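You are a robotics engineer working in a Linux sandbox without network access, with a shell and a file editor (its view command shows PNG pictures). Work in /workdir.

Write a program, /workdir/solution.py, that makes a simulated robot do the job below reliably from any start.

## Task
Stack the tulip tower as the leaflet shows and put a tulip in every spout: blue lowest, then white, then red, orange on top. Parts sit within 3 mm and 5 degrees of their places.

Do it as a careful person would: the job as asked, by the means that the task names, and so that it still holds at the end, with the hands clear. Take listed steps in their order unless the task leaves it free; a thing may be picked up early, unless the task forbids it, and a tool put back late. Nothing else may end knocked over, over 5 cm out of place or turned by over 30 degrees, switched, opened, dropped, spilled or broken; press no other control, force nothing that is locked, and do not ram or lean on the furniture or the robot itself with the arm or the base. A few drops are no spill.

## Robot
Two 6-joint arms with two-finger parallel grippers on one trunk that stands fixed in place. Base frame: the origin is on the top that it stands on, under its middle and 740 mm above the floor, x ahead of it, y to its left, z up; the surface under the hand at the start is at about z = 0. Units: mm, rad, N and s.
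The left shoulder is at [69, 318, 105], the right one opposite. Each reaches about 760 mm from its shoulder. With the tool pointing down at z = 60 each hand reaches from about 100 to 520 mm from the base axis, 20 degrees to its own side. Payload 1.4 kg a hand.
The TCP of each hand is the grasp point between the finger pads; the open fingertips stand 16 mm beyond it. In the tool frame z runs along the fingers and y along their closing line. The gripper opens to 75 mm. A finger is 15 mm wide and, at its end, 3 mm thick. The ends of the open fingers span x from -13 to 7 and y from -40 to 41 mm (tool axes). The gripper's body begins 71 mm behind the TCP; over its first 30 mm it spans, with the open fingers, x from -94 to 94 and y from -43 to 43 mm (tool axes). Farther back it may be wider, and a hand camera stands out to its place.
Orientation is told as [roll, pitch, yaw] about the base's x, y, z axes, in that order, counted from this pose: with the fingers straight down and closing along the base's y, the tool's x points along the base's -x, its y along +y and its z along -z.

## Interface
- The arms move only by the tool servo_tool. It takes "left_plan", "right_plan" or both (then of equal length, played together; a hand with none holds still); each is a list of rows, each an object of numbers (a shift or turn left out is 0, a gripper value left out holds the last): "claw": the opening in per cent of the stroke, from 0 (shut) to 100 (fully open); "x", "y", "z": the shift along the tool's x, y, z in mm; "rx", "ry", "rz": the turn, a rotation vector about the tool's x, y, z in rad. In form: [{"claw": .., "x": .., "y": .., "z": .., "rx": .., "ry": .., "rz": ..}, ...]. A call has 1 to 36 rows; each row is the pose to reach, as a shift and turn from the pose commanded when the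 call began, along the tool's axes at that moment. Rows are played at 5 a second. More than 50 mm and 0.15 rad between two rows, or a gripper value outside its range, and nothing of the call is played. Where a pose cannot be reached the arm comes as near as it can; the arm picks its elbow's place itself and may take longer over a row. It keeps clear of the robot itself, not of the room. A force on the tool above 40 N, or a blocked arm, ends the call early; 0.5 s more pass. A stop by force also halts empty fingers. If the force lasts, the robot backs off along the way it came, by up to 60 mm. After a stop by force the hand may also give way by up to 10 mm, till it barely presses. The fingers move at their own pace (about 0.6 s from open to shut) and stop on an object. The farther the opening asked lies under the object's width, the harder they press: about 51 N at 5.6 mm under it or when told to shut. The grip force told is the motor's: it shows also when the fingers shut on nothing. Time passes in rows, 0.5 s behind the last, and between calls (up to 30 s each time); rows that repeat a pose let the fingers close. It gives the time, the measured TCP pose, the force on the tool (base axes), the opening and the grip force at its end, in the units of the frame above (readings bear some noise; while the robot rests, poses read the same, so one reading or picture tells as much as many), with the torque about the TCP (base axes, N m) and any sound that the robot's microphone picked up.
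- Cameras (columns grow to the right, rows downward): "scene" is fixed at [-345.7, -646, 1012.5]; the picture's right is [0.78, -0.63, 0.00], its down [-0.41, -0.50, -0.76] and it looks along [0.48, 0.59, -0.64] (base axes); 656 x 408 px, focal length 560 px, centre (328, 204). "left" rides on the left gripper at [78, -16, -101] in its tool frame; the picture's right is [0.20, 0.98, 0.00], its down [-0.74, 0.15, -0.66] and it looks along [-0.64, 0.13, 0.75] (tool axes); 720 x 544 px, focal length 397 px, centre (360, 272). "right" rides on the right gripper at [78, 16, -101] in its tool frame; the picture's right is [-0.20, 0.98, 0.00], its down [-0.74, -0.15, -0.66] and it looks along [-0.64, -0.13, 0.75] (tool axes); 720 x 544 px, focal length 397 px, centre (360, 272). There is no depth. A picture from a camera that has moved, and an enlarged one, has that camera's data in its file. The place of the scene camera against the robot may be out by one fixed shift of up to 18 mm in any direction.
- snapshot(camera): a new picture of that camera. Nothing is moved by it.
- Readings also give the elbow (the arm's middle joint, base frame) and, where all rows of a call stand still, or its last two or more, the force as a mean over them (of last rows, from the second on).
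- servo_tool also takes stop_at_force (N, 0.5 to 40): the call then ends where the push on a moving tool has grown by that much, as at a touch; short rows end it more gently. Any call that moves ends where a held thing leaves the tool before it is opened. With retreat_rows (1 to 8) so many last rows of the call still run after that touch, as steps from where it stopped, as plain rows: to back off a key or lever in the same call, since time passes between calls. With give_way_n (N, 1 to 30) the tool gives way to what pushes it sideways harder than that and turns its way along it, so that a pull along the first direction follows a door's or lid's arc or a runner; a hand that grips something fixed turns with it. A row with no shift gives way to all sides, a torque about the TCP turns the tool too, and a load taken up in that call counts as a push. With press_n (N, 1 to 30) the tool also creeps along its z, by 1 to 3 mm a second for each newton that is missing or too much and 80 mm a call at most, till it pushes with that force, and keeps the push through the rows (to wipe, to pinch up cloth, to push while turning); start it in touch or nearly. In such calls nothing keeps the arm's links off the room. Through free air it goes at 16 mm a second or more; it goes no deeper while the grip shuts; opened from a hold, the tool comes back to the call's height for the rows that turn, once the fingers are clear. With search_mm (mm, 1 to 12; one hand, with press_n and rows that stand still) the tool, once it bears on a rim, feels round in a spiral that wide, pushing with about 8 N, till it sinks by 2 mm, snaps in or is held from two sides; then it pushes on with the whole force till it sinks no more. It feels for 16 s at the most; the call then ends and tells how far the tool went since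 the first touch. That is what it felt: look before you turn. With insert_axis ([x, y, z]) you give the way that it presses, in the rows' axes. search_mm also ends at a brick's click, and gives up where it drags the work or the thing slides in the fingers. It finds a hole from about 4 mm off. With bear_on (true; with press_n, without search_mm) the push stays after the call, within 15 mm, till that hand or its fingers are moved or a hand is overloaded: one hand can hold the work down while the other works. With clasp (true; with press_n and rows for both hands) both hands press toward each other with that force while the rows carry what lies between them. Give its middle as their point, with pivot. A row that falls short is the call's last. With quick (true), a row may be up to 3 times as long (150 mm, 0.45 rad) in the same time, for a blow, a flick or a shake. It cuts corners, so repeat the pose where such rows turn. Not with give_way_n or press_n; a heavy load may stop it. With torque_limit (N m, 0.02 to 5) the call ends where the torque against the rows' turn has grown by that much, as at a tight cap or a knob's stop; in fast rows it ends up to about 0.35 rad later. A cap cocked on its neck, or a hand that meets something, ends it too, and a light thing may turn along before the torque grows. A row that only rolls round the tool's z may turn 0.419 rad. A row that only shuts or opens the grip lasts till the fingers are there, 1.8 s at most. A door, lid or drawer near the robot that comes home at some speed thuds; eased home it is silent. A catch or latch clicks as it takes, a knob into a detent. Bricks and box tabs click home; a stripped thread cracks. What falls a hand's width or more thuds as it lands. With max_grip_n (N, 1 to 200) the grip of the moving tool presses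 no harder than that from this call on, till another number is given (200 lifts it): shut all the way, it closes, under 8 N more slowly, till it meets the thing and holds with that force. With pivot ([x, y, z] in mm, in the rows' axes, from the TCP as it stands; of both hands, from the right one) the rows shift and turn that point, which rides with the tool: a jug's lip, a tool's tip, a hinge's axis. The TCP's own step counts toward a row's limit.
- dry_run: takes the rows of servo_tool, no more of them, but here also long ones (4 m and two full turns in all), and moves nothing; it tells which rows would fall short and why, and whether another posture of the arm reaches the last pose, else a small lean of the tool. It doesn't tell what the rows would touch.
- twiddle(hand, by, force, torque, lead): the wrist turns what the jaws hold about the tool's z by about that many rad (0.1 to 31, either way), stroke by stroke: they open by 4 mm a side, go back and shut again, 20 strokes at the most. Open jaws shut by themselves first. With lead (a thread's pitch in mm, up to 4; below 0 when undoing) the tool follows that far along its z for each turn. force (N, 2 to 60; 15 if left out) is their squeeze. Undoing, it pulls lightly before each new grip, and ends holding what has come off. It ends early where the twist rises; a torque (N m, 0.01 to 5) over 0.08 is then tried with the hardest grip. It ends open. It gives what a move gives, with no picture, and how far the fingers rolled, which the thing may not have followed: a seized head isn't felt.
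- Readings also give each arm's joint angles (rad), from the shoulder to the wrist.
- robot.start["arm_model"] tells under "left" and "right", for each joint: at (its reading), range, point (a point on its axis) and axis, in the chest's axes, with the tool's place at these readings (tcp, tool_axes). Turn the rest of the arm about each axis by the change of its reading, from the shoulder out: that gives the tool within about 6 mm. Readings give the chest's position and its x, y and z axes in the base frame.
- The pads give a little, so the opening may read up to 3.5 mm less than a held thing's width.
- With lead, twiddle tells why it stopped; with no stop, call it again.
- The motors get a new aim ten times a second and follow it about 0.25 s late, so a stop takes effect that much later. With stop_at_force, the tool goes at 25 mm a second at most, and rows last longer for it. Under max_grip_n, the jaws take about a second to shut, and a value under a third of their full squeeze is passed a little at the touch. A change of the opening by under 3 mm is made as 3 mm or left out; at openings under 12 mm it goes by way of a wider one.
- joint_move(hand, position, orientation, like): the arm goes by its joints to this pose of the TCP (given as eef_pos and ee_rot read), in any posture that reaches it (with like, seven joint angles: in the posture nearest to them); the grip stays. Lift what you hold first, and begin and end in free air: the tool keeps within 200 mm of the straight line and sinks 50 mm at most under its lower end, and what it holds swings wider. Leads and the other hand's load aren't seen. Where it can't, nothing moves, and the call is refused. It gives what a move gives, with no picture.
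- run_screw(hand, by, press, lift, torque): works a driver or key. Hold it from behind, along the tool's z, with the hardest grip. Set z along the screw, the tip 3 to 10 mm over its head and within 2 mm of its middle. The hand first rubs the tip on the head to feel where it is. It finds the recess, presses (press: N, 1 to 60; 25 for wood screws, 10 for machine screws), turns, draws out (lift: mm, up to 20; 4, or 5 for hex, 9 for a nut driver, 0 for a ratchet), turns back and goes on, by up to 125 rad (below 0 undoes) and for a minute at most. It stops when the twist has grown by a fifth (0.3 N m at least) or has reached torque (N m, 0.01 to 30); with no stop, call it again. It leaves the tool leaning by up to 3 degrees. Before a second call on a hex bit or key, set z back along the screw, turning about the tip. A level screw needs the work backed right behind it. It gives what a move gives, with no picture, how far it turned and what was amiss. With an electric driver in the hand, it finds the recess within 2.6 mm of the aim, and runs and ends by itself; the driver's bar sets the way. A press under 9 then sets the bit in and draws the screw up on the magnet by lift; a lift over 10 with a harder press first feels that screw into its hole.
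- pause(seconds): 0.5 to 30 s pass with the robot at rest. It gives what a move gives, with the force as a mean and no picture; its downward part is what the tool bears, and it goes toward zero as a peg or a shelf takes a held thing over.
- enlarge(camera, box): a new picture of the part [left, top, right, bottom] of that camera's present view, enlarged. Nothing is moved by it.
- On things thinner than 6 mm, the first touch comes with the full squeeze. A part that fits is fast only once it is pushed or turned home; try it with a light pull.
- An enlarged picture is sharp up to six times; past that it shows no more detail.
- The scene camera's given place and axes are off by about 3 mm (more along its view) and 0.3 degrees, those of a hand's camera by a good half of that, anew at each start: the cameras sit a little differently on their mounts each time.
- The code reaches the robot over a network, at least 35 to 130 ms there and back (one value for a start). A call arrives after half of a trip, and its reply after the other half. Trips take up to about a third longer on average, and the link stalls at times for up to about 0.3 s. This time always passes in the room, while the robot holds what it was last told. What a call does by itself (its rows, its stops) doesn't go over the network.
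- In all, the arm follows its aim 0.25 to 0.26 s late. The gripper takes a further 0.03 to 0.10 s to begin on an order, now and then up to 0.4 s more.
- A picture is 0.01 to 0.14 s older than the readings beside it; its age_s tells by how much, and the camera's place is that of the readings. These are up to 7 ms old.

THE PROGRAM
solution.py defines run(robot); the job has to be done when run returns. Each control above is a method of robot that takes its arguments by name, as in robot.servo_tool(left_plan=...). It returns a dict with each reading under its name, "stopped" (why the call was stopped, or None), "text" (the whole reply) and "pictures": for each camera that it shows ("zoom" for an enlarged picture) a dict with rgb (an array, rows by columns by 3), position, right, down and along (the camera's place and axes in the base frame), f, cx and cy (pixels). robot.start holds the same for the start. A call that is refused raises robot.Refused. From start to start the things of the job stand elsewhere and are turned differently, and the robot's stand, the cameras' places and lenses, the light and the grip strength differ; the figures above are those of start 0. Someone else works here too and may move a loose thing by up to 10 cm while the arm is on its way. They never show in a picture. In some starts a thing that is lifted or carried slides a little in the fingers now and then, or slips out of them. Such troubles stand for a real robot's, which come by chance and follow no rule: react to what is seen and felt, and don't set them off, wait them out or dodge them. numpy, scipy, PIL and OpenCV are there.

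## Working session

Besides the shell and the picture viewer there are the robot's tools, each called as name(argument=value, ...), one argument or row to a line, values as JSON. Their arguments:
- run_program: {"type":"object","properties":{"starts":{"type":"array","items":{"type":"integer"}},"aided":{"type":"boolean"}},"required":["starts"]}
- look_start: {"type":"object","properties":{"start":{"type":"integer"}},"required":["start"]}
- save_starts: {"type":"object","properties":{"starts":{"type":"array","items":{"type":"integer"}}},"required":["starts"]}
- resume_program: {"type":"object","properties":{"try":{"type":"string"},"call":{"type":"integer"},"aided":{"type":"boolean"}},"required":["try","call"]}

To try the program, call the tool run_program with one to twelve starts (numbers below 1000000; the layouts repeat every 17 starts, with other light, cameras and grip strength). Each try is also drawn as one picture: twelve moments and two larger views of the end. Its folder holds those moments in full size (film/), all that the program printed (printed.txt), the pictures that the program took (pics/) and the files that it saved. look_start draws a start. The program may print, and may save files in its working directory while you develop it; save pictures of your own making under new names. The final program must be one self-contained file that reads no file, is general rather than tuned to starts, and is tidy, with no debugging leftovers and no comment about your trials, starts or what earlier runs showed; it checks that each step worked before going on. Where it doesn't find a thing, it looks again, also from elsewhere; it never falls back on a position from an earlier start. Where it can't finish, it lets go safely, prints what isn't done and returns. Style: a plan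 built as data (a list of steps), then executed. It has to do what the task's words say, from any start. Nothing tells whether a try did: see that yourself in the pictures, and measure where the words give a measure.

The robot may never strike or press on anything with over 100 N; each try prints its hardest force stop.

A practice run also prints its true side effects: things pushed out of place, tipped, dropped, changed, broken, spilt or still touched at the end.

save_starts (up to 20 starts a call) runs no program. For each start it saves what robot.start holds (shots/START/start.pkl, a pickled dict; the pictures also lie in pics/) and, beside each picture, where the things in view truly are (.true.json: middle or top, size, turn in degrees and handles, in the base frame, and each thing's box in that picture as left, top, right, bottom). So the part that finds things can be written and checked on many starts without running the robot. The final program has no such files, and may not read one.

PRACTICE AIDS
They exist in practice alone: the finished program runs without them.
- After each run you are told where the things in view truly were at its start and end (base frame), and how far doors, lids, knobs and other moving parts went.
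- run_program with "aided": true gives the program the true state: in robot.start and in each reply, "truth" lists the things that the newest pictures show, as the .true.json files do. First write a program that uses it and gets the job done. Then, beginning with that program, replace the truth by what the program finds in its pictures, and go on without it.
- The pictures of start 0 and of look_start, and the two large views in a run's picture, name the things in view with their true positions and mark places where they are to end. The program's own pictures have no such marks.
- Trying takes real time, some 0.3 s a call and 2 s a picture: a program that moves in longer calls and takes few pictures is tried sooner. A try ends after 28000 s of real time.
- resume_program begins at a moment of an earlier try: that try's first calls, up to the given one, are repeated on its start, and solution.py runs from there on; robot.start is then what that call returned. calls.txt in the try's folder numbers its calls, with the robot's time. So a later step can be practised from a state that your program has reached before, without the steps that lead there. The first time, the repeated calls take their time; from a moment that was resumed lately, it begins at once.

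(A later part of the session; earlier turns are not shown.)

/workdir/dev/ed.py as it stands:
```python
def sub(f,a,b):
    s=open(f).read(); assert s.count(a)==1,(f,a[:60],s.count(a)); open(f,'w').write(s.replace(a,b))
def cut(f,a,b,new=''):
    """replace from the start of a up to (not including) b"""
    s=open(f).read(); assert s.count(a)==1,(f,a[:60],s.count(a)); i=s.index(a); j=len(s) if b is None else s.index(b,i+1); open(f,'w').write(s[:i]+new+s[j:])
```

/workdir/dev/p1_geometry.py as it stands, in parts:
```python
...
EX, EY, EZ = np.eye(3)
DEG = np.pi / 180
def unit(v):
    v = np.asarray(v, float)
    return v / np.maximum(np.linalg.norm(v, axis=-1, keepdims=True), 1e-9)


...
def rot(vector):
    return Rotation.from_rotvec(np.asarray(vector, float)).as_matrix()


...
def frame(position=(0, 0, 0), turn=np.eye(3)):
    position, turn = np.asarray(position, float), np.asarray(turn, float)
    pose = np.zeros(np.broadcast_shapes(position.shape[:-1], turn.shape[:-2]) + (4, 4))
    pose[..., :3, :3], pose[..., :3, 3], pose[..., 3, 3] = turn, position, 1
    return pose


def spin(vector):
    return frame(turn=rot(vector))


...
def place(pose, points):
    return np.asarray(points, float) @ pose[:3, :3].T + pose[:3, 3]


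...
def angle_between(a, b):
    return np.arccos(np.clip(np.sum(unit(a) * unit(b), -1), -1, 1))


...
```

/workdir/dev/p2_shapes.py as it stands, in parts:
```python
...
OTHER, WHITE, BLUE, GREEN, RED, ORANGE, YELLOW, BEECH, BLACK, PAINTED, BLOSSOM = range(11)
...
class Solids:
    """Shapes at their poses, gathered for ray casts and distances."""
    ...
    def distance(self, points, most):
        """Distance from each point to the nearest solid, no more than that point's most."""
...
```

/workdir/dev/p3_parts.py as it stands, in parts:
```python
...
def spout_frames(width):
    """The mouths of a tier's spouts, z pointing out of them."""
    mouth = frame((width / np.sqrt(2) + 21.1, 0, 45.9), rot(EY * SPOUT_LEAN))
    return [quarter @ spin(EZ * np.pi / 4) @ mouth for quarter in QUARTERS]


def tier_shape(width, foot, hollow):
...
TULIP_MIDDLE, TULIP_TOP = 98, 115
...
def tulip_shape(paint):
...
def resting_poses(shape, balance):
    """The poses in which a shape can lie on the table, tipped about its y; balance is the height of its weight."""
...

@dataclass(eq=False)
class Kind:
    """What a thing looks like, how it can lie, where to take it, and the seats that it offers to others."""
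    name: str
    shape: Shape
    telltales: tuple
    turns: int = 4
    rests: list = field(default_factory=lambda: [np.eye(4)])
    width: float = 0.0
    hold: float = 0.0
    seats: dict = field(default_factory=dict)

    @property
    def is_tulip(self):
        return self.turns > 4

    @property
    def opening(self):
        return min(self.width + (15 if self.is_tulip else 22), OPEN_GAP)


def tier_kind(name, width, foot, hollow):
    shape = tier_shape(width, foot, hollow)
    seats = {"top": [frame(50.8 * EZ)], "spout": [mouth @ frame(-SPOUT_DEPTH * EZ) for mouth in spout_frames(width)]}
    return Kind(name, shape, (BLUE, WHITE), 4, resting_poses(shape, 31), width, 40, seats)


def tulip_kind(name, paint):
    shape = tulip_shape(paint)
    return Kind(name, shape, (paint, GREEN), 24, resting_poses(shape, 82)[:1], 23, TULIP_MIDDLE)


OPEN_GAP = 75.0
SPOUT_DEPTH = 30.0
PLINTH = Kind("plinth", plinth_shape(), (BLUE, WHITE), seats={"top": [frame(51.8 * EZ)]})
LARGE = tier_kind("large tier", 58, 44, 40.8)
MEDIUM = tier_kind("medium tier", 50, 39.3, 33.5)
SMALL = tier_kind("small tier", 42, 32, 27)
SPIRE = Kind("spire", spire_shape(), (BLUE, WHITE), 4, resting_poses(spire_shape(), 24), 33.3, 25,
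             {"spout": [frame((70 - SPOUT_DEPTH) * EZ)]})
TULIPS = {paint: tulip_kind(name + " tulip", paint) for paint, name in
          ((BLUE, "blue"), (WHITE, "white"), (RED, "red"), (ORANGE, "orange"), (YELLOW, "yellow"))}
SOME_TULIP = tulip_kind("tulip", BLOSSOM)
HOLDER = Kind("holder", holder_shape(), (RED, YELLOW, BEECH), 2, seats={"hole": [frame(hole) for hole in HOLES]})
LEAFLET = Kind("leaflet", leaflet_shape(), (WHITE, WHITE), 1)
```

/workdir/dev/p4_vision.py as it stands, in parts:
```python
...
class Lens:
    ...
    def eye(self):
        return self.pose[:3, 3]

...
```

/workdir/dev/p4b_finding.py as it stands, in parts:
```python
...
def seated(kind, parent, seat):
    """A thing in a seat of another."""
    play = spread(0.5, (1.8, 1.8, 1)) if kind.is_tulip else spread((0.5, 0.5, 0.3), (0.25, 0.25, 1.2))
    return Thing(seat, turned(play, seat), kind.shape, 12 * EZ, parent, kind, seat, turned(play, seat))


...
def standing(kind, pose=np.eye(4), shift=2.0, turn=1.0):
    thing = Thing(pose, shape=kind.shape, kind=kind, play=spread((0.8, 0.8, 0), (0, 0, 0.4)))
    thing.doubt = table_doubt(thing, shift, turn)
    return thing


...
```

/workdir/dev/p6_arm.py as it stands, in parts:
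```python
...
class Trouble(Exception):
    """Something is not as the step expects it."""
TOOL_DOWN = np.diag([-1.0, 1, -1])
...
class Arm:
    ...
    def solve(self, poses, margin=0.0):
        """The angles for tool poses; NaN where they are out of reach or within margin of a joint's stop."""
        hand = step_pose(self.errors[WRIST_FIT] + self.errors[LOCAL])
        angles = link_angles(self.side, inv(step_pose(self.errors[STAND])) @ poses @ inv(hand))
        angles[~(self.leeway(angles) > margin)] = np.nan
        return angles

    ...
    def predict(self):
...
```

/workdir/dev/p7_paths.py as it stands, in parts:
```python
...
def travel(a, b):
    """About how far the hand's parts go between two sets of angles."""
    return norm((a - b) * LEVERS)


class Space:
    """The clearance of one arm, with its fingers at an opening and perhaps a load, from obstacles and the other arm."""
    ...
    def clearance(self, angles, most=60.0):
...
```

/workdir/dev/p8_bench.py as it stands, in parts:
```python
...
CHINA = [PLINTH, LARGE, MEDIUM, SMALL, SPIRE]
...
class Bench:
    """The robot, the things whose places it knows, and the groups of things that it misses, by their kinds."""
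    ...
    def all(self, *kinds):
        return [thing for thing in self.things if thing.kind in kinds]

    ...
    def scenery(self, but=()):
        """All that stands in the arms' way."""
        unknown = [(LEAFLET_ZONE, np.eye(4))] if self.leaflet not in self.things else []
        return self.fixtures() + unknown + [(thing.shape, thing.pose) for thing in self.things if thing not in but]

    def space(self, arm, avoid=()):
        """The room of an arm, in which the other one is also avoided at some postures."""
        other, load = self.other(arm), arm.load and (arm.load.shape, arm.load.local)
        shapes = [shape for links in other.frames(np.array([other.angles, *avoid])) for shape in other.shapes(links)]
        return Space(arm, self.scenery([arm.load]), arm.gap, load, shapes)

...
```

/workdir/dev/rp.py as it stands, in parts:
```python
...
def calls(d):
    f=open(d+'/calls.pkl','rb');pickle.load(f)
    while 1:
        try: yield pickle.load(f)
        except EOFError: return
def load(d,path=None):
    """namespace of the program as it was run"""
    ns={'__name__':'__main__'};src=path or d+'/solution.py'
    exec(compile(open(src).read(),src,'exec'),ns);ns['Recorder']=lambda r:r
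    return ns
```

```bash
cd /workdir/dev && python - <<'EOF'
from ed import *
f='p3_parts.py'
cut(f,'@dataclass(eq=False)\nclass Kind','OPEN_GAP = 75','''@dataclass(eq=False)
class Kind:
    """What a thing looks like, how it can lie, how to take it, and the seats that it offers to others.

    It is held by a width at a height, at one of some tilts of the hand; entry is how deep it goes into a seat.
    """
    name: str
    shape: Shape
    telltales: tuple
    turns: int = 4
    rests: list = field(default_factory=lambda: [np.eye(4)])
    width: float = 0.0
    hold: float = 0.0
    tilts: range = range(0)
    entry: float = 0.0
    seats: dict = field(default_factory=dict)

    @property
    def is_tulip(self):
        return self.turns > 4

    @property
    def opening(self):
        return min(self.width + (15 if self.is_tulip else 22), OPEN_GAP)


def tier_kind(name, width, foot, hollow):
    shape = tier_shape(width, foot, hollow)
    seats = {"top": [frame(50.8 * EZ)], "spout": [mouth @ frame(-SPOUT_DEPTH * EZ) for mouth in spout_frames(width)]}
    return Kind(name, shape, (BLUE, WHITE), 4, resting_poses(shape, 31), width, 42, range(12, 60, 6), 8, seats)


def tulip_kind(name, paint):
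    shape = tulip_shape(paint)
    return Kind(name, shape, (paint, GREEN), 24, resting_poses(shape, 82)[:1], 23, TULIP_MIDDLE, range(-20, 121, 10),
                SPOUT_DEPTH)


''')
sub(f,'''33.3, 25,
             {"spout"''','''33.3, 25, range(0, 100, 8), 8,
             {"spout"''')
EOF
cat > p9_grasps.py <<'EOF'


# ---------------------------------------------------------------- choosing arms, grips and places

HOVER, CLEAR, DETOUR = 65.0, 22.0, 200.0


@dataclass
class Access:
    """How a hand takes a thing or leaves it: the thing's turn about its axis, the grip, and the way back (tool axes)."""
    arm: Arm
    cost: float
    turn: np.ndarray
    grip: np.ndarray
    back: np.ndarray
    postures: np.ndarray


@dataclass
class Place:
    """A seat on a parent, or a pose on the table."""
    parent: Thing
    seat: np.ndarray

    @property
    def pose(self):
        return self.parent.pose @ self.seat if self.parent else self.seat


def upward(pose):
    """The way out of a seat, or up from the table."""
    return pose[:3, 2] if pose[2, 2] > 0.75 else EZ


def grips_for(kind, pose=np.eye(4)):
    """Tool poses in a thing's own frame. One that lies low is taken with the fingertips."""
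    low = place(pose, kind.hold * EZ)[2] < 22
    return frame(kind.hold * EZ, rot(-np.array(kind.tilts)[:, None] * DEG * EY) @ TOOL_DOWN) @ frame(-9 * EZ * low)


def accesses(space, kind, pose, grips):
    """For each grip, the best access to a thing at a pose."""
    arm, turns = space.arm, spin(EZ * np.arange(kind.turns)[:, None] * 2 * np.pi / kind.turns)
    tools = pose @ turns @ grips[:, None]
    fingers = tools[..., :3, 2]
    rise, backs = 0 * fingers + upward(pose) * (kind.entry + CLEAR), [unit(upward(pose) - fingers), -fingers]
    shifts = [0 * rise, 0.5 * rise, rise] + [back * HOVER * share for back in backs for share in (0.35, 0.7, 1)]
    angles = arm.solve(frame(np.array(shifts)) @ tools, 0.03).reshape(9, *fingers.shape[:2], 6)
    able = ~np.isnan(angles[..., 0]) & ~np.isnan(angles[:3, ..., 0]).any(0)
    strain = np.full(able.shape, np.inf)
    if able.any():
        gaps, leeway = space.clearance(angles[able], 16), arm.leeway(angles[able])
        sore = sum(8 * np.exp(-(travel(angles[able], posture) / 100) ** 2) for posture in arm.sore)
        strain[able] = (np.where(gaps > 2.5, ((16 - gaps) / 4.5) ** 2, np.inf) + (np.maximum(0.22 - leeway, 0) / 0.08) ** 2
                        + (angles[able][:, 4] / 0.9) ** 2 + (angles[able][:, 5] / 1.3) ** 2 + sore)
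    costs = np.array([np.maximum(strain[:3].max(0), strain[k:k + 3].max(0)) + k / 10 for k in (3, 6)])
    found = []
    for g, grip in enumerate(grips):
        b, t = np.unravel_index(costs[:, g].argmin(), costs[:, g].shape)
        tilt = angle_between(-grip[:3, 2], EZ)
        found.append(Access(arm, costs[b, g, t] + ((tilt - 20 * DEG) / (35 * DEG)) ** 2 / 2, turns[t], grip,
                            backs[b][g, t] @ tools[g, t, :3, :3], angles[[0, 2, 5 + 3 * b], g, t]))
    return found


class Planner:
    """Finds which arm takes which thing where, straight or by way of a place between."""

    def __init__(self, bench):
        self.bench = bench

    def options(self, thing, pose, grips, arms=None):
        obstacles = self.bench.scenery([thing])
        return [access for arm in arms or self.bench.arms
                for access in accesses(Space(arm, obstacles, thing.kind.opening), thing.kind, pose, grips)]

    def free_places(self, parent, seat):
        taken = [thing.seat for thing in self.bench.things if thing.parent is parent]
        return [Place(parent, pose) for pose in parent.kind.seats[seat] if not any(pose is other for other in taken)]

    def stopovers(self, thing):
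        """Places where a thing can wait: empty holes for a tulip, else free spots on the table."""
        bench = self.bench
        if thing.kind.is_tulip:
            return [hole for holder in bench.all(HOLDER) for hole in self.free_places(holder, "hole")]
        spots = bench.rng.uniform((140, -300, 0), (520, 600, 0), (400, 3))
        room = thing.shape.reach + 25
        spots = spots[Solids(bench.scenery([thing])).distance(spots + 20 * EZ, np.full(len(spots), room)) >= room]
        return [Place(None, frame(spot, rot(EZ * bench.rng.uniform(0, np.pi / 2)))) for spot in spots[:40]]

    def choose(self, things, places):
        """The thing to take next, the access to it, and where to put it. The hardest straight move comes first."""
        def cheapest(takes, gives):
            return min(((take.cost + give.cost, take, give) for take, give in zip(takes, gives)), key=lambda row: row[0])

        takes = [self.options(thing, thing.pose, grips_for(thing.kind, thing.pose)) for thing in things]
        gives = [self.options(things[0], goal.pose, grips_for(things[0].kind)) for goal in places]
        costs = np.array([[min(cheapest(take, give)[0], DETOUR) for give in gives] for take in takes])
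        pairs = list(zip(*linear_sum_assignment(costs)))
        straight = [(t, p) for t, p in pairs if costs[t, p] < DETOUR]
        if straight:
            t, p = max(straight, key=lambda pair: cheapest(takes[pair[0]], gives[pair[1]])[2].cost)
            return things[t], *cheapest(takes[t], gives[p])[1:], places[p]
        detours = []
        for thing, take in zip(things, takes):
            for stop in self.stopovers(thing):
                there = self.options(thing, stop.pose, grips_for(thing.kind))
                cost, first, second = cheapest(take, there)
                detours.append((cost + min(cheapest(there, give)[0] for give in gives), thing, first, second, stop))
        if not detours or min(detour[0] for detour in detours) == np.inf:
            raise Trouble(f"no arm can bring the {things[0].kind.name} to its place")
        return min(detours, key=lambda detour: detour[0])[1:]
EOF
cat > w.py <<'EOF'
from dv import *
KINDS = {k.name: k for k in CHINA + list(TULIPS.values()) + [SOME_TULIP, HOLDER, LEAFLET]}
def world(d):
    s=int(d.split('start')[1])
    class R: start=pickle.load(open(d+'/calls.pkl','rb'))
    b=Bench(R);W=pickle.load(open(d+'/world.pkl','rb'));b.missing={}
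    for name,pose,par,seat in W['things']:
        b.things.append(standing(KINDS[name],pose) if par is None else None)
    for k,(name,pose,par,seat) in enumerate(W['things']):
        if par is not None:
            P=b.things[par];seat=min(sum(P.kind.seats.values(),[]),key=lambda s:abs(s-seat).sum());b.things[k]=seated(KINDS[name],P,seat)
    b.leaflet=b.all(LEAFLET)[0];b.scene.camera.local=W['scene'][0]
    for a,(e,D,m,w) in zip(b.arms,W['arms']): a.errors,a.doubt,a.motors,a.way=e,D,m,w;a.aim=m;a.predict()
    return b
EOF
cat > t7.py <<'EOF'
from w import *
PLAN=[(LARGE,PLINTH,'top'),(MEDIUM,LARGE,'top'),(SMALL,MEDIUM,'top'),(SPIRE,SMALL,'top')]+4*[(TULIPS[BLUE],LARGE,'spout')]+4*[(TULIPS[WHITE],MEDIUM,'spout')]+4*[(TULIPS[RED],SMALL,'spout')]+[(TULIPS[ORANGE],SPIRE,'spout')]
for d in sys.argv[1:]:
    b=world(d);P=Planner(b);t=time.time();out=[]
    for kind,on,seat in PLAN:
        par=b.all(on)[0]
        for _ in range(3):
            things=[x for x in b.all(kind) if x.parent is not par]
            if not things: out.append('NONE');break
            try: th,take,give,goal=P.choose(things,P.free_places(par,seat))
            except Trouble: out.append('FAIL-'+kind.name[:3]);goal=P.free_places(par,seat)[0];th=things[0];take=None
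            b.things.remove(th);b.things.append(seated(kind,goal.parent,goal.seat) if goal.parent else standing(kind,goal.seat))
            if take: out.append('%s%s%d:%.0f+%.0f'%('' if goal.parent is par else '>',take.arm.name[0].upper(),round(np.degrees(np.arctan2(take.grip[0,2],-take.grip[2,2]))),take.cost,give.cost))
            if goal.parent is par: break
    print(d.split('start')[1],b.all(PLINTH)[0].pose[:2,3].round(),*out,'%.0fs'%(time.time()-t),flush=True)
EOF
export OMP_NUM_THREADS=1 OPENBLAS_NUM_THREADS=1; python t7.py ../runs/017_start{0,1,2,38} & python t7.py ../runs/017_start{22,6,7,8}; wait
```

```text
22 [341. 149.] L18:0+0 L24:0+1 L36:0+1 L40:9+5 L50:3+1 R40:2+1 L30:1+1 L20:2+1 R80:3+3 L60:3+2 L20:2+1 R20:2+0 L70:2+3 R50:1+2 L20:0+1 R20:0+0 L60:1+1 6s
0 [281. 141.] L18:0+1 L30:0+1 L42:1+1 FAIL-spi L10:2+2 L50:2+1 L40:1+1 R30:2+1 L10:2+4 L60:3+2 L70:3+1 R20:2+0 L50:1+5 L60:1+4 R70:10+4 R40:1+2 L60:2+1 8s
6 [328. 167.] L12:1+0 L24:0+1 L30:1+2 L48:2+6 L20:1+1 L50:3+1 R40:2+1 L30:2+1 L50:3+4 L70:3+1 L10:1+1 R20:2+0 L70:2+3 R50:1+2 L20:0+1 R20:0+0 L60:3+1 6s
1 [343. -37.] R18:0+1 L36:1+1 L42:1+2 R48:3+6 L40:1+1 R40:2+1 R20:2+0 L20:2+0 L70:3+3 R60:3+3 R20:2+0 L20:2+0 R50:4+5 L50:1+3 R20:3+0 L20:0+0 R60:2+1 6s
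2 [283. 280.] L12:1+0 L24:0+0 L36:0+0 L48:10+5 L40:1+1 L50:3+1 R20:2+0 NONE L70:3+1 L70:2+1 R20:2+0 FAIL-whi L80:2+2 R60:1+2 R30:0+0 FAIL-red L60:1+3 7s
7 [242. 307.] L12:0+1 L30:3+0 FAIL-sma >R0:3+2 L40:3+5 L50:3+3 R40:3+1 R20:2+0 FAIL-blu L70:1+3 R40:2+2 R20:2+1 FAIL-whi L80:3+2 R50:1+2 R30:0+1 FAIL-red FAIL-ora 10s
38 [340. 249.] L18:1+0 L30:1+0 >L12:2+0 L36:0+0 L48:2+5 L50:1+1 L20:2+1 R50:2+1 R20:2+0 L60:2+2 R50:2+2 L40:3+2 R20:2+0 L80:2+2 R60:1+2 L40:1+2 R20:0+0 L60:1+1 6s
8 [322. 248.] L18:0+0 L24:0+0 L30:8+1 L32:4+5 L20:2+1 R50:3+1 L50:3+1 R20:2+0 L60:2+2 L30:3+2 L70:3+1 R20:2+0 L40:2+3 L70:2+3 R60:1+2 R20:0+0 L60:1+1 6s
```

```bash
cd /workdir/dev && cat > t8.py <<'EOF'
from w import *
def diag(b,kind,pose,but,tilts,label):
    for arm in b.arms:
        sp=Space(arm,b.scenery(but),kind.opening);turns=spin(EZ*np.arange(kind.turns*2 if kind.is_tulip else 4)[:,None]*2*np.pi/(kind.turns*2 if kind.is_tulip else 4));out=[]
        for a in tilts:
            T=pose@turns@frame(kind.hold*EZ,rot(-a*DEG*EY)@TOOL_DOWN)
            q=arm.solve(T,0.0);ok=~np.isnan(q[:,0])
            q2=arm.solve(frame(upward(pose)*(kind.entry+10))@T,0.0);ok2=ok&~np.isnan(q2[:,0])
            if ok.any():
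                c=sp.clearance(q[ok2]) if ok2.any() else [];
                out.append('%d:%d/%d/%s'%(a,ok.sum(),ok2.sum(),'%.0f,%.2f'%(max(c),np.minimum(arm.leeway(q[ok2]),arm.leeway(q2[ok2]))[np.argmax(c)]) if len(c) else '-'))
        print(label,arm.name[0],*out)
def build(b):
    par=b.all(PLINTH)[0]
    for k in (LARGE,MEDIUM,SMALL,SPIRE):
        old=b.all(k)[0];b.things.remove(old);par=seated(k,par,par.kind.seats['top'][0]);b.things.append(par)
if __name__=='__main__':
    b=world('../runs/017_start0');sp=b.all(SPIRE)[0]
    for k in (LARGE,MEDIUM,SMALL): b.things.remove(b.all(k)[0])
    diag(b,SPIRE,sp.pose,[sp],range(0,90,8),'spire pick')
    diag(b,SPIRE,b.all(PLINTH)[0].pose@frame(204*EZ),[sp],range(0,90,8),'spire place')
    b=world('../runs/017_start7');s=b.all(SMALL)[0];b.things.remove(b.all(MEDIUM)[0]);print(s.pose)
    diag(b,SMALL,s.pose,[s],range(-30,100,10),'tipped')
    b=world('../runs/017_start7');build(b)
    for k in (LARGE,MEDIUM,SMALL,SPIRE):
        t=b.all(k)[0]
        for seat in t.kind.seats['spout']:
            p=t.pose@seat
            if k is SPIRE or (p[0,2]<0 and p[1,2]>0): diag(b,SOME_TULIP,p,[],range(-80,140,10),k.name[:5])
EOF
export OMP_NUM_THREADS=1 OPENBLAS_NUM_THREADS=1; python t8.py
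```

```text
spire pick l 0:2/2/10,0.46 8:2/2/9,0.57 16:2/2/9,0.68 24:2/2/9,0.78 32:2/2/8,0.71 40:2/2/2,0.63 48:2/2/-1,0.49 56:2/2/-9,0.40 64:2/2/-24,0.28 72:2/2/-43,0.13 80:1/1/-61,0.11
spire pick r 40:1/1/9,0.02 48:1/1/4,0.50 56:1/1/-5,0.75 64:2/2/-25,0.12 72:2/2/-43,0.17 80:2/2/-61,0.07 88:2/2/-78,0.01
spire place l 24:1/0/- 32:1/1/60,0.13 40:2/1/60,0.27 48:2/2/60,0.40 56:2/2/60,0.55 64:2/2/60,0.53 72:2/2/60,0.41 80:1/1/60,0.30 88:1/1/60,0.23
spire place r 40:1/0/- 48:1/1/60,0.48 56:1/1/60,0.78 64:2/1/60,0.74 72:2/2/60,0.15 80:2/2/60,0.02 88:1/1/60,0.61
[[ -0.5    0.68  -0.53 131.94]
 [ -0.47  -0.73  -0.5  476.81]
 [ -0.73   0.     0.69  10.93]
 [  0.     0.     0.     1.  ]]
tipped l -30:2/2/-7,0.51 -20:1/1/-15,0.38 -10:1/1/-21,0.27 0:1/1/-21,0.19
tipped r
large l -50:1/0/- -40:5/0/- -30:4/0/- 20:11/0/- 30:12/0/- 40:11/7/22,0.06 50:5/3/15,0.04 60:2/2/-2,0.02
large r 80:4/0/- 90:9/6/8,0.11 100:12/9/-5,0.52 110:13/12/-3,0.51 120:14/13/-13,0.50 130:15/14/-23,0.24
mediu l 40:7/0/- 50:2/1/23,0.03 60:1/0/-
mediu r 90:8/0/- 100:11/8/16,0.46 110:12/11/6,0.42 120:14/12/3,0.45 130:15/13/-9,0.35
small l
small r 90:5/0/- 100:9/5/23,0.27 110:11/8/17,0.33 120:13/11/8,0.41 130:15/12/-7,0.25
spire l 50:5/0/- 60:7/5/55,0.03 70:4/3/57,0.02 80:1/1/59,0.05 130:1/1/-9,0.00
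spire r 80:6/0/- 90:12/8/60,0.30 100:15/13/49,0.60 110:15/14/29,0.64 120:15/14/11,0.43 130:14/14/-8,0.16
```

```bash
cd /workdir/dev && ls -la && cat mk.sh && wc -l p*.py && cat p1*.py p2*.py p3*.py
```

```text
total 668
drwxr-xr-x 2 agent agent   4096 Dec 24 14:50 .
drwxr-xr-x 8 agent agent   4096 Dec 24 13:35 ..
-rw-r--r-- 1 agent agent   3277 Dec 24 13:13 cal0.py
-rw-r--r-- 1 agent agent   3076 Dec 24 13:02 cal1.py
-rw-r--r-- 1 agent agent    874 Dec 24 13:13 cal2.py
-rw-r--r-- 1 agent agent   1366 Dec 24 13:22 cal3.py
-rw-r--r-- 1 agent agent   2044 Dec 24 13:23 cal4.py
-rw-r--r-- 1 agent agent   1662 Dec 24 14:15 dv.py
-rw-r--r-- 1 agent agent    359 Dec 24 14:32 ed.py
-rw-r--r-- 1 agent agent 218484 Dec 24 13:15 err0.pkl
-rw-r--r-- 1 agent agent   1775 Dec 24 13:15 err1.py
-rw-r--r-- 1 agent agent 218484 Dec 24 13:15 err17.pkl
-rw-r--r-- 1 agent agent   2016 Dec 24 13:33 err2.py
-rw-r--r-- 1 agent agent   1890 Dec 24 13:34 err3.py
-rw-r--r-- 1 agent agent    198 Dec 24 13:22 g1.py
-rw-r--r-- 1 agent agent   1106 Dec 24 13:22 g2.py
-rw-r--r-- 1 agent agent    294 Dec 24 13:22 g3.py
-rw-r--r-- 1 agent agent    936 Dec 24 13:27 g4.py
-rw-r--r-- 1 agent agent   3460 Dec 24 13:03 kin0.py
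-rwxr-xr-x 1 agent agent    239 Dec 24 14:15 mk.sh
-rw-r--r-- 1 agent agent   2595 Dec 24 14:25 p1_geometry.py
-rw-r--r-- 1 agent agent   9888 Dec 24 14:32 p2_shapes.py
-rw-r--r-- 1 agent agent   5656 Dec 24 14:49 p3_parts.py
-rw-r--r-- 1 agent agent  14130 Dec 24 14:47 p4_vision.py
-rw-r--r-- 1 agent agent   5179 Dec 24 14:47 p4b_finding.py
-rw-r--r-- 1 agent agent   4990 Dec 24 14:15 p5_kinematics.py
-rw-r--r-- 1 agent agent  11607 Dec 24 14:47 p6_arm.py
-rw-r--r-- 1 agent agent   6131 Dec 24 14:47 p7_paths.py
-rw-r--r-- 1 agent agent  13664 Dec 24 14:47 p8_bench.py
-rw-r--r-- 1 agent agent   5543 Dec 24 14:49 p9_grasps.py
-rw-r--r-- 1 agent agent   1808 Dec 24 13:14 par.pkl
-rw-r--r-- 1 agent agent   1146 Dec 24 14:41 rp.py
-rw-r--r-- 1 agent agent   1004 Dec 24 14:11 t1.py
-rw-r--r-- 1 agent agent    389 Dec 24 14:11 t2.py
-rw-r--r-- 1 agent agent   1337 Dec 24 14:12 t3.py
-rw-r--r-- 1 agent agent   1501 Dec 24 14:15 t4.py
-rw-r--r-- 1 agent agent    327 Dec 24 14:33 t5.py
-rw-r--r-- 1 agent agent    591 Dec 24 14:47 t6.py
-rw-r--r-- 1 agent agent   1177 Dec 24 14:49 t7.py
-rw-r--r-- 1 agent agent   1701 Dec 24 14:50 t8.py
-rw-r--r-- 1 agent agent    810 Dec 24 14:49 w.py
-rw-r--r-- 1 agent agent   1636 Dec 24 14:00 x1.py
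-rw-r--r-- 1 agent agent   1622 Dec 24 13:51 x2.py
-rw-r--r-- 1 agent agent   2398 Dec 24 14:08 x3.py
-rw-r--r-- 1 agent agent    315 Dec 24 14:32 x4.py
-rw-r--r-- 1 agent agent   3789 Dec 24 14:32 z_dev.py
#!/bin/bash
# usage: mk.sh [extra files]  -> /workdir/solution.py
cd /workdir/dev
cat $(ls p[0-9]*_*.py | tr _ ! | LC_ALL=C sort | tr ! _) "$@" > /workdir/solution.py
python -m py_compile /workdir/solution.py && wc -l /workdir/solution.py
   97 p1_geometry.py
  171 p2_shapes.py
  146 p3_parts.py
  284 p4_vision.py
  105 p4b_finding.py
  102 p5_kinematics.py
  219 p6_arm.py
  113 p7_paths.py
  244 p8_bench.py
  112 p9_grasps.py
 1593 total
import contextlib
import copy
import itertools
from dataclasses import dataclass, field

import cv2
import numpy as np
from scipy import linalg, ndimage
from scipy.optimize import linear_sum_assignment
from scipy.sparse import csgraph
from scipy.spatial import ConvexHull
from scipy.spatial.distance import cdist
from scipy.spatial.transform import Rotation

# ---------------------------------------------------------------- geometry (mm, rad, 4 x 4 poses)

EX, EY, EZ = np.eye(3)
DEG = np.pi / 180


def unit(v):
    v = np.asarray(v, float)
    return v / np.maximum(np.linalg.norm(v, axis=-1, keepdims=True), 1e-9)


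def norm(v):
    return np.linalg.norm(v, axis=-1)


def rot(vector):
    return Rotation.from_rotvec(np.asarray(vector, float)).as_matrix()


def rotvec(matrix):
    return Rotation.from_matrix(matrix).as_rotvec()


def frame(position=(0, 0, 0), turn=np.eye(3)):
    position, turn = np.asarray(position, float), np.asarray(turn, float)
    pose = np.zeros(np.broadcast_shapes(position.shape[:-1], turn.shape[:-2]) + (4, 4))
    pose[..., :3, :3], pose[..., :3, 3], pose[..., 3, 3] = turn, position, 1
    return pose


def spin(vector):
    return frame(turn=rot(vector))


def inv(pose):
    back = np.swapaxes(pose[..., :3, :3], -1, -2)
    return frame(-(back @ pose[..., :3, 3:])[..., 0], back)


def place(pose, points):
    return np.asarray(points, float) @ pose[:3, :3].T + pose[:3, 3]


def shifted(pose, by):
    return frame(by) @ pose


def nudged(pose, step, centre):
    """The pose turned by step[3:] about a centre and shifted by step[:3]."""
    return frame(centre + step[:3]) @ spin(step[3:]) @ frame(-centre) @ pose


def offset(start, end, centre):
    """The step with which nudged() takes start to end."""
    change = end @ inv(start)
    return np.r_[place(change, centre) - centre, rotvec(change[:3, :3])]


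def turn_between(a, b):
    a, b = unit(a), unit(b)
    return unit(np.cross(a, b)) * np.arctan2(norm(np.cross(a, b)), a @ b)


def angle_between(a, b):
    return np.arccos(np.clip(np.sum(unit(a) * unit(b), -1), -1, 1))


def along(position, axis):
    """A frame at a position with its z along an axis."""
    return frame(position, rot(turn_between(EZ, axis)) if unit(axis)[2] > -0.999 else rot(EX * np.pi))


def blend(start, end, share):
    step = offset(start, end, start[:3, 3])
    return nudged(start, step * share, start[:3, 3])


def ring(count):
    angle = (np.arange(count) + 0.5) * 2 * np.pi / count
    return np.c_[np.cos(angle), np.sin(angle), np.zeros(count)]


QUARTERS = [spin(EZ * k * np.pi / 2) for k in range(4)]


# ---------------------------------------------------------------- shapes: convex solids and their edges

OTHER, WHITE, BLUE, GREEN, RED, ORANGE, YELLOW, BEECH, BLACK, PAINTED, BLOSSOM = range(11)
PLANES = 16
PETALS = ring(6)[:, :2]
HALF_MOTIF = [[(0.5, 1), (0.37, 1), (0.5, 0.845)], [(0.5, 0), (0.37, 0), (0.5, 0.135)],
              [(0.4, 0.307), (0.222, 0.382), (0.044, 0.278), (0.246, 0.235)], PETALS * (0.103, 0.142) + (0.28, 0.605)]
MOTIF = (HALF_MOTIF + [np.multiply(outline, (-1, 1)) for outline in HALF_MOTIF]
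         + [[(-0.106, 0.265), (0.106, 0.265), (0.064, 0.052), (-0.064, 0.052)], PETALS * (0.133, 0.183) + (0, 0.775)])


class Shape:
    """Convex solids for sight lines and clearance, their visible edges, and beads (spheres) that fill them."""

    def __init__(self, spacing=2.0):
        self.spacing = spacing
        self.planes, self.corners, self.paints = [], [], []
        self.marks, self.limbs, self.beads = [], [], []

    def hull(self, corners, paint):
        corners = np.asarray(corners, float)
        planes = np.unique(ConvexHull(corners).equations.round(5), axis=0)
        self.planes.append(np.resize(planes, (PLANES, 4)))
        self.corners.append(corners)
        self.paints.append(paint)

    def count(self, length):
        return max(1, round(length / self.spacing))

    def line(self, start, end, towards=(0, 0, 0), facing=(0, 0, 0)):
        """A straight edge. A painted one has its blue side towards, on a face that looks along facing."""
        start, end = np.asarray(start, float), np.asarray(end, float)
        count = self.count(norm(end - start))
        for share in (np.arange(count) + 0.5) / count:
            self.marks.append(np.r_[start + share * (end - start), unit(end - start), towards, facing])

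    def circle(self, pose, radius):
        for out in ring(self.count(2 * np.pi * radius)):
            self.marks.append(np.r_[place(pose, out * radius), pose[:3, :3] @ np.cross(EZ, out), np.zeros(6)])

    def box(self, low, high, paint, pose=np.eye(4), bevel=0.0):
        corners = np.array(list(itertools.product(*zip(low, high))), float)
        self.hull(place(pose, corners), paint)
        if bevel is not None:
            inner = place(pose, corners - np.sign(corners - corners.mean(0)) * bevel)
            for i, bit in itertools.product(range(8), (1, 2, 4)):
                if not i & bit:
                    self.line(inner[i], inner[i | bit])

    def string(self, start, end, radius, step=None):
        count = int(np.ceil(norm(np.subtract(end, start)) / (step or max(1.3 * radius, 6)))) + 1
        self.beads += [np.r_[point, radius] for point in np.linspace(start, end, count)]

    def foot(self, width, height):
        """A square plug with a chamfered end."""
        low, high = (width / 2 - 1.6) * np.array([1, 1, 0]), width / 2 * np.array([1, 1, 0])
        self.hull([place(quarter, p) for quarter in QUARTERS for p in (low, high + 1.7 * EZ, high + height * EZ)], WHITE)
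        for quarter, turned in zip(QUARTERS, QUARTERS[1:] + QUARTERS[:1]):
            for corner in (low, high + 1.7 * EZ):
                self.line(place(quarter, corner), place(turned, corner))
            self.line(place(quarter, high + 1.7 * EZ), place(quarter, high + height * EZ))

    def block(self, width, foot, top, paint, bevel=0.0):
        self.box((-width / 2, -width / 2, foot), (width / 2, width / 2, top), paint, bevel=bevel)

    def rim(self, width, hollow, foot, top, paint, bevel=0.0):
        """Four walls round a square recess."""
        for quarter in QUARTERS:
            self.box((hollow / 2, -width / 2, foot), (width / 2, width / 2, top), paint, quarter, None)
            for half in (width / 2 - bevel, hollow / 2 + bevel):
                for a, b in (((-half, top - bevel), (half, top - bevel)), ((-half, foot), (half, foot)),
                             ((half, foot), (half, top - bevel))):
                    self.line(place(quarter, (half, *a)), place(quarter, (half, *b)))

    def lathe(self, pose, profile, circles=(), outlined=True):
        """A turned body from rows of (height, radius, paint up to the next row)."""
        for (z0, r0, paint), (z1, r1, _) in zip(profile, profile[1:]):
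            self.hull(place(pose, np.r_[ring(12) * r0 + EZ * z0, ring(12) * r1 + EZ * z1]), paint)
            count = self.count(z1 - z0) if outlined else 0
            for share in (np.arange(count) + 0.5) / max(count, 1):
                self.limbs.append(np.r_[place(pose, EZ * (z0 + share * (z1 - z0))), pose[:3, 2],
                                        r0 + share * (r1 - r0), (r1 - r0) / (z1 - z0)])
        for height, radius in circles:
            self.circle(pose @ frame(EZ * height), radius)

    def decorate(self, width, span, foot, top):
        """The blue motif, span wide, on the four sides of a block."""
        for quarter, outline in itertools.product(QUARTERS, MOTIF):
            points = place(quarter, [(width / 2, u * span, foot + v * (top - foot)) for u, v in outline])
            for a, b in zip(points, np.roll(points, -1, 0)):
                inward = np.cross(quarter[:3, 0], unit(b - a))
                self.line(a, b, inward * np.sign(inward @ (points.mean(0) - a)), quarter[:3, 0])

    def add(self, other, pose):
        """Takes in the solids and edges of another shape."""
        turn = pose[:3, :3].T
        self.planes += list(other.planes @ inv(pose))
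        self.corners += [place(pose, corners) for corners in other.corners]
        self.paints += list(other.paints)
        self.marks += list(other.marks @ linalg.block_diag(*[turn] * 4) + np.r_[pose[:3, 3], np.zeros(9)])
        self.limbs += list(other.limbs @ linalg.block_diag(turn, turn, np.eye(2)) + np.r_[pose[:3, 3], np.zeros(5)])

    def done(self):
        self.planes, self.paints = np.array(self.planes), np.array(self.paints)
        self.centres = np.array([(c.min(0) + c.max(0)) / 2 for c in self.corners])
        self.radii = np.array([norm(c - m).max() for c, m in zip(self.corners, self.centres)])
        self.marks, self.limbs = np.reshape(self.marks, (-1, 12)), np.reshape(self.limbs, (-1, 8))
        self.beads = np.reshape(self.beads, (-1, 4))
        self.vertices = np.concatenate(self.corners)
        self.middle = (self.vertices.min(0) + self.vertices.max(0)) / 2
        self.reach = norm(self.vertices - self.middle).max()
        return self

    def edges(self, eye):
        """Rows of (point, tangent, blue side, face normal) with the outlines as seen from eye."""
        centre, axis, radius, slope = self.limbs[:, :3], self.limbs[:, 3:6], self.limbs[:, 6], self.limbs[:, 7]
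        height = np.sum((eye - centre) * axis, 1)
        across = eye - centre - height[:, None] * axis
        cos = np.clip((radius + slope * height) / np.maximum(norm(across), 1e-6), -1, 1)[:, None]
        rows = [self.marks]
        for side in (1, -1):
            out = cos * unit(across) + side * np.sqrt(1 - cos ** 2) * np.cross(axis, unit(across))
            tangent = unit(axis + slope[:, None] * out) * (abs(cos) < 0.97)
            rows.append(np.c_[centre + radius[:, None] * out, tangent, np.zeros((len(out), 6))])
        return np.concatenate(rows)


class Solids:
    """Shapes at their poses, gathered for ray casts and distances."""

    def __init__(self, placed):
        placed = list(placed)
        planes = [np.zeros((0, PLANES, 4))] + [shape.planes @ inv(pose) for shape, pose in placed]
        self.planes = np.concatenate(planes).astype(np.float32)
        self.centres = np.concatenate([np.zeros((0, 3))] + [place(pose, shape.centres) for shape, pose in placed])
        self.radii = np.concatenate([[]] + [shape.radii for shape, _ in placed])
        self.paints = np.concatenate([[]] + [shape.paints for shape, _ in placed]).astype(int)
        self.middles = np.reshape([place(pose, shape.middle) for shape, pose in placed], (-1, 3))
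        self.reaches = np.array([shape.reach for shape, _ in placed])
        self.firsts = np.cumsum([0] + [len(shape.radii) for shape, _ in placed])

    def cast(self, eye, rays, shrink=0.0):
        """Distance to the first solid along each unit ray (inf for none), and its number (-1)."""
        to = self.centres - eye
        ray, solid = np.nonzero(np.maximum(rays @ to.T, 0) ** 2 >= np.sum(to ** 2, 1) - self.radii ** 2)
        start = (self.planes @ np.r_[eye, 1].astype(np.float32))[solid] + np.float32(shrink)
        rate = (self.planes[solid, :, :3] @ rays[ray, :, None].astype(np.float32))[..., 0]
        cut = -start / np.where(abs(rate) < 1e-7, 1e-7, rate)
        enter = np.where(rate <= -1e-7, cut, 0).max(1, initial=0)
        leave = np.where(rate > -1e-7, cut, np.inf).min(1, initial=np.inf)
        hits = np.flatnonzero((enter > 0) & (enter < leave))
        hits = hits[np.argsort(-enter[hits])]
        depth, which = np.full(len(rays), np.inf), np.full(len(rays), -1)
        depth[ray[hits]], which[ray[hits]] = enter[hits], solid[hits]
        return depth, which

    def distance(self, points, most):
        """Distance from each point to the nearest solid, no more than that point's most."""
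        nearest = np.array(most, float)
        point, group = np.nonzero(cdist(points, self.middles) < self.reaches + nearest[:, None])
        counts = np.diff(self.firsts)[group]
        point = np.repeat(point, counts)
        solid = np.arange(len(point)) + np.repeat(self.firsts[group] + counts - np.cumsum(counts), counts)
        rough = norm(points[point] - self.centres[solid]) - self.radii[solid]
        point, solid, rough = (column[rough < nearest[point]] for column in (point, solid, rough))
        planes = self.planes[solid]
        gaps = (planes[..., :3] @ points[point, :, None].astype(np.float32))[..., 0] + planes[..., 3]
        np.minimum.at(nearest, point, np.maximum(gaps.max(1, initial=-np.inf), rough))
        return nearest


# ---------------------------------------------------------------- the things of the job; origins are at their feet

SPOUT_LEAN = 35 * DEG
SPOUT = [(-36, 4, WHITE), (-32, 7.2, WHITE), (-8.9, 7.2, BLUE), (-5.4, 7.2, WHITE), (0, 8.7, WHITE)]
SPOUT_CIRCLES = [(-8.9, 7.2), (-5.4, 7.2), (0, 8.7), (0, 6.2)]


def spout_frames(width):
    """The mouths of a tier's spouts, z pointing out of them."""
    mouth = frame((width / np.sqrt(2) + 21.1, 0, 45.9), rot(EY * SPOUT_LEAN))
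    return [quarter @ spin(EZ * np.pi / 4) @ mouth for quarter in QUARTERS]


def tier_shape(width, foot, hollow):
    shape = Shape()
    shape.foot(foot, 9)
    shape.block(width, 9, 50.8, PAINTED, 0.3)
    shape.decorate(width, 0.809 * width, 13.6, 45.3)
    shape.rim(width + 0.5, hollow, 50.8, 58, BLUE, 0.2)
    for mouth in spout_frames(width):
        shape.lathe(mouth, SPOUT, SPOUT_CIRCLES)
        shape.string(place(mouth, -29 * EZ), place(mouth, -5 * EZ), 9)
    for quarter in QUARTERS:
        shape.string(place(quarter, (width / 2 - 11, width / 2 - 11, 12)),
                     place(quarter, (width / 2 - 11, width / 2 - 11, 48)), 14)
    return shape.done()


def plinth_shape():
    shape = Shape(3.0)
    shape.block(114.3, 0, 13, WHITE, 0.5)
    shape.block(105.9, 13, 15.5, BLUE, 0.2)
    shape.block(90, 15.5, 51.8, PAINTED, 0.5)
    shape.decorate(90, 73, 20.1, 47.5)
    shape.rim(79.2, 45.4, 51.8, 60, WHITE, 0.4)
    return shape.done()


def spire_shape():
    shape = Shape(1.2)
    shape.foot(25.8, 7.6)
    shape.block(33.3, 7.6, 29.8, PAINTED, 0.4)
    shape.decorate(33.3, 26.8, 10.3, 27.5)
    neck = [(29.8, 13.6, BLUE), (36.3, 7.25, WHITE), (61.1, 7.25, BLUE), (64.8, 7.25, WHITE), (70, 8.6, WHITE)]
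    shape.lathe(np.eye(4), neck, [row[:2] for row in neck] + [(70, 6)])
    shape.string(40 * EZ, 64 * EZ, 9)
    shape.string(17 * EZ, 17 * EZ, 22)
    return shape.done()


TULIP_HEAD = [(83, 3.5), (84.5, 7.5), (87, 9.5), (91, 11.2), (96, 12), (101, 11.9), (107, 11)]
TULIP_MIDDLE, TULIP_TOP = 98, 115
HOLES = [np.array([x, y, 8.5]) for x in (-23, 23) for y in (-69, -23, 23, 69)]
HOLE_DEPTH = 23.5


def tulip_shape(paint):
    shape = Shape(1.5)
    shape.lathe(np.eye(4), [(0, 1.4, GREEN), (1.6, 2.7, GREEN), (83, 2.7, GREEN)], [(0, 1.2)])
    shape.lathe(np.eye(4), [(*row, paint) for row in TULIP_HEAD])
    shape.lathe(np.eye(4), [(107, 11, BLACK), (TULIP_TOP, 9.5, BLACK)], outlined=False)
    shape.string(3 * EZ, 80 * EZ, 3.5, 7)
    shape.string(94 * EZ, 105 * EZ, 12)
    return shape.done()


def holder_shape():
    shape = Shape(1.5)
    shape.box((-42.4, -88.3, 0), (42.4, 88.3, 32), BEECH, bevel=0.3)
    for hole in HOLES:
        shape.circle(frame(hole + HOLE_DEPTH * EZ), 3.6)
    return shape.done()


def leaflet_shape():
    shape = Shape(8.0)
    shape.box((0, -202, 0), (1.5, 202, 305), WHITE, spin(EY * 0.52), 0)
    shape.box((2, -202, 0), (150, 202, 1.5), OTHER, bevel=None)
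    return shape.done()


def resting_poses(shape, balance):
    """The poses in which a shape can lie on the table, tipped about its y; balance is the height of its weight."""
    outline = shape.vertices[:, [0, 2]]
    hull, poses = ConvexHull(outline), []
    for (x, z, depth), ends in zip(hull.equations, hull.simplices):
        first, second = (outline[ends] - (0, balance)) @ (z, -x)
        if first * second < 0 and x > -1e-6 and abs(first - second) > 15:
            turn = spin(EY * np.arctan2(x, -z))
            poses.append(shifted(turn, -place(turn, shape.middle) * (1, 1, 0) - depth * EZ))
    return sorted(poses, key=lambda pose: -pose[2, 2])


@dataclass(eq=False)
class Kind:
    """What a thing looks like, how it can lie, how to take it, and the seats that it offers to others.

    It is held by a width at a height, at one of some tilts of the hand; entry is how deep it goes into a seat.
    """
    name: str
    shape: Shape
    telltales: tuple
    turns: int = 4
    rests: list = field(default_factory=lambda: [np.eye(4)])
    width: float = 0.0
    hold: float = 0.0
    tilts: range = range(0)
    entry: float = 0.0
    seats: dict = field(default_factory=dict)

    @property
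    def is_tulip(self):
        return self.turns > 4

    @property
    def opening(self):
        return min(self.width + (15 if self.is_tulip else 22), OPEN_GAP)


def tier_kind(name, width, foot, hollow):
    shape = tier_shape(width, foot, hollow)
    seats = {"top": [frame(50.8 * EZ)], "spout": [mouth @ frame(-SPOUT_DEPTH * EZ) for mouth in spout_frames(width)]}
    return Kind(name, shape, (BLUE, WHITE), 4, resting_poses(shape, 31), width, 42, range(12, 60, 6), 8, seats)


def tulip_kind(name, paint):
    shape = tulip_shape(paint)
    return Kind(name, shape, (paint, GREEN), 24, resting_poses(shape, 82)[:1], 23, TULIP_MIDDLE, range(-20, 121, 10),
                SPOUT_DEPTH)


OPEN_GAP = 75.0
SPOUT_DEPTH = 30.0
PLINTH = Kind("plinth", plinth_shape(), (BLUE, WHITE), seats={"top": [frame(51.8 * EZ)]})
LARGE = tier_kind("large tier", 58, 44, 40.8)
MEDIUM = tier_kind("medium tier", 50, 39.3, 33.5)
SMALL = tier_kind("small tier", 42, 32, 27)
SPIRE = Kind("spire", spire_shape(), (BLUE, WHITE), 4, resting_poses(spire_shape(), 24), 33.3, 25, range(0, 100, 8), 8,
             {"spout": [frame((70 - SPOUT_DEPTH) * EZ)]})
TULIPS = {paint: tulip_kind(name + " tulip", paint) for paint, name in
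          ((BLUE, "blue"), (WHITE, "white"), (RED, "red"), (ORANGE, "orange"), (YELLOW, "yellow"))}
SOME_TULIP = tulip_kind("tulip", BLOSSOM)
HOLDER = Kind("holder", holder_shape(), (RED, YELLOW, BEECH), 2, seats={"hole": [frame(hole) for hole in HOLES]})
LEAFLET = Kind("leaflet", leaflet_shape(), (WHITE, WHITE), 1)
```

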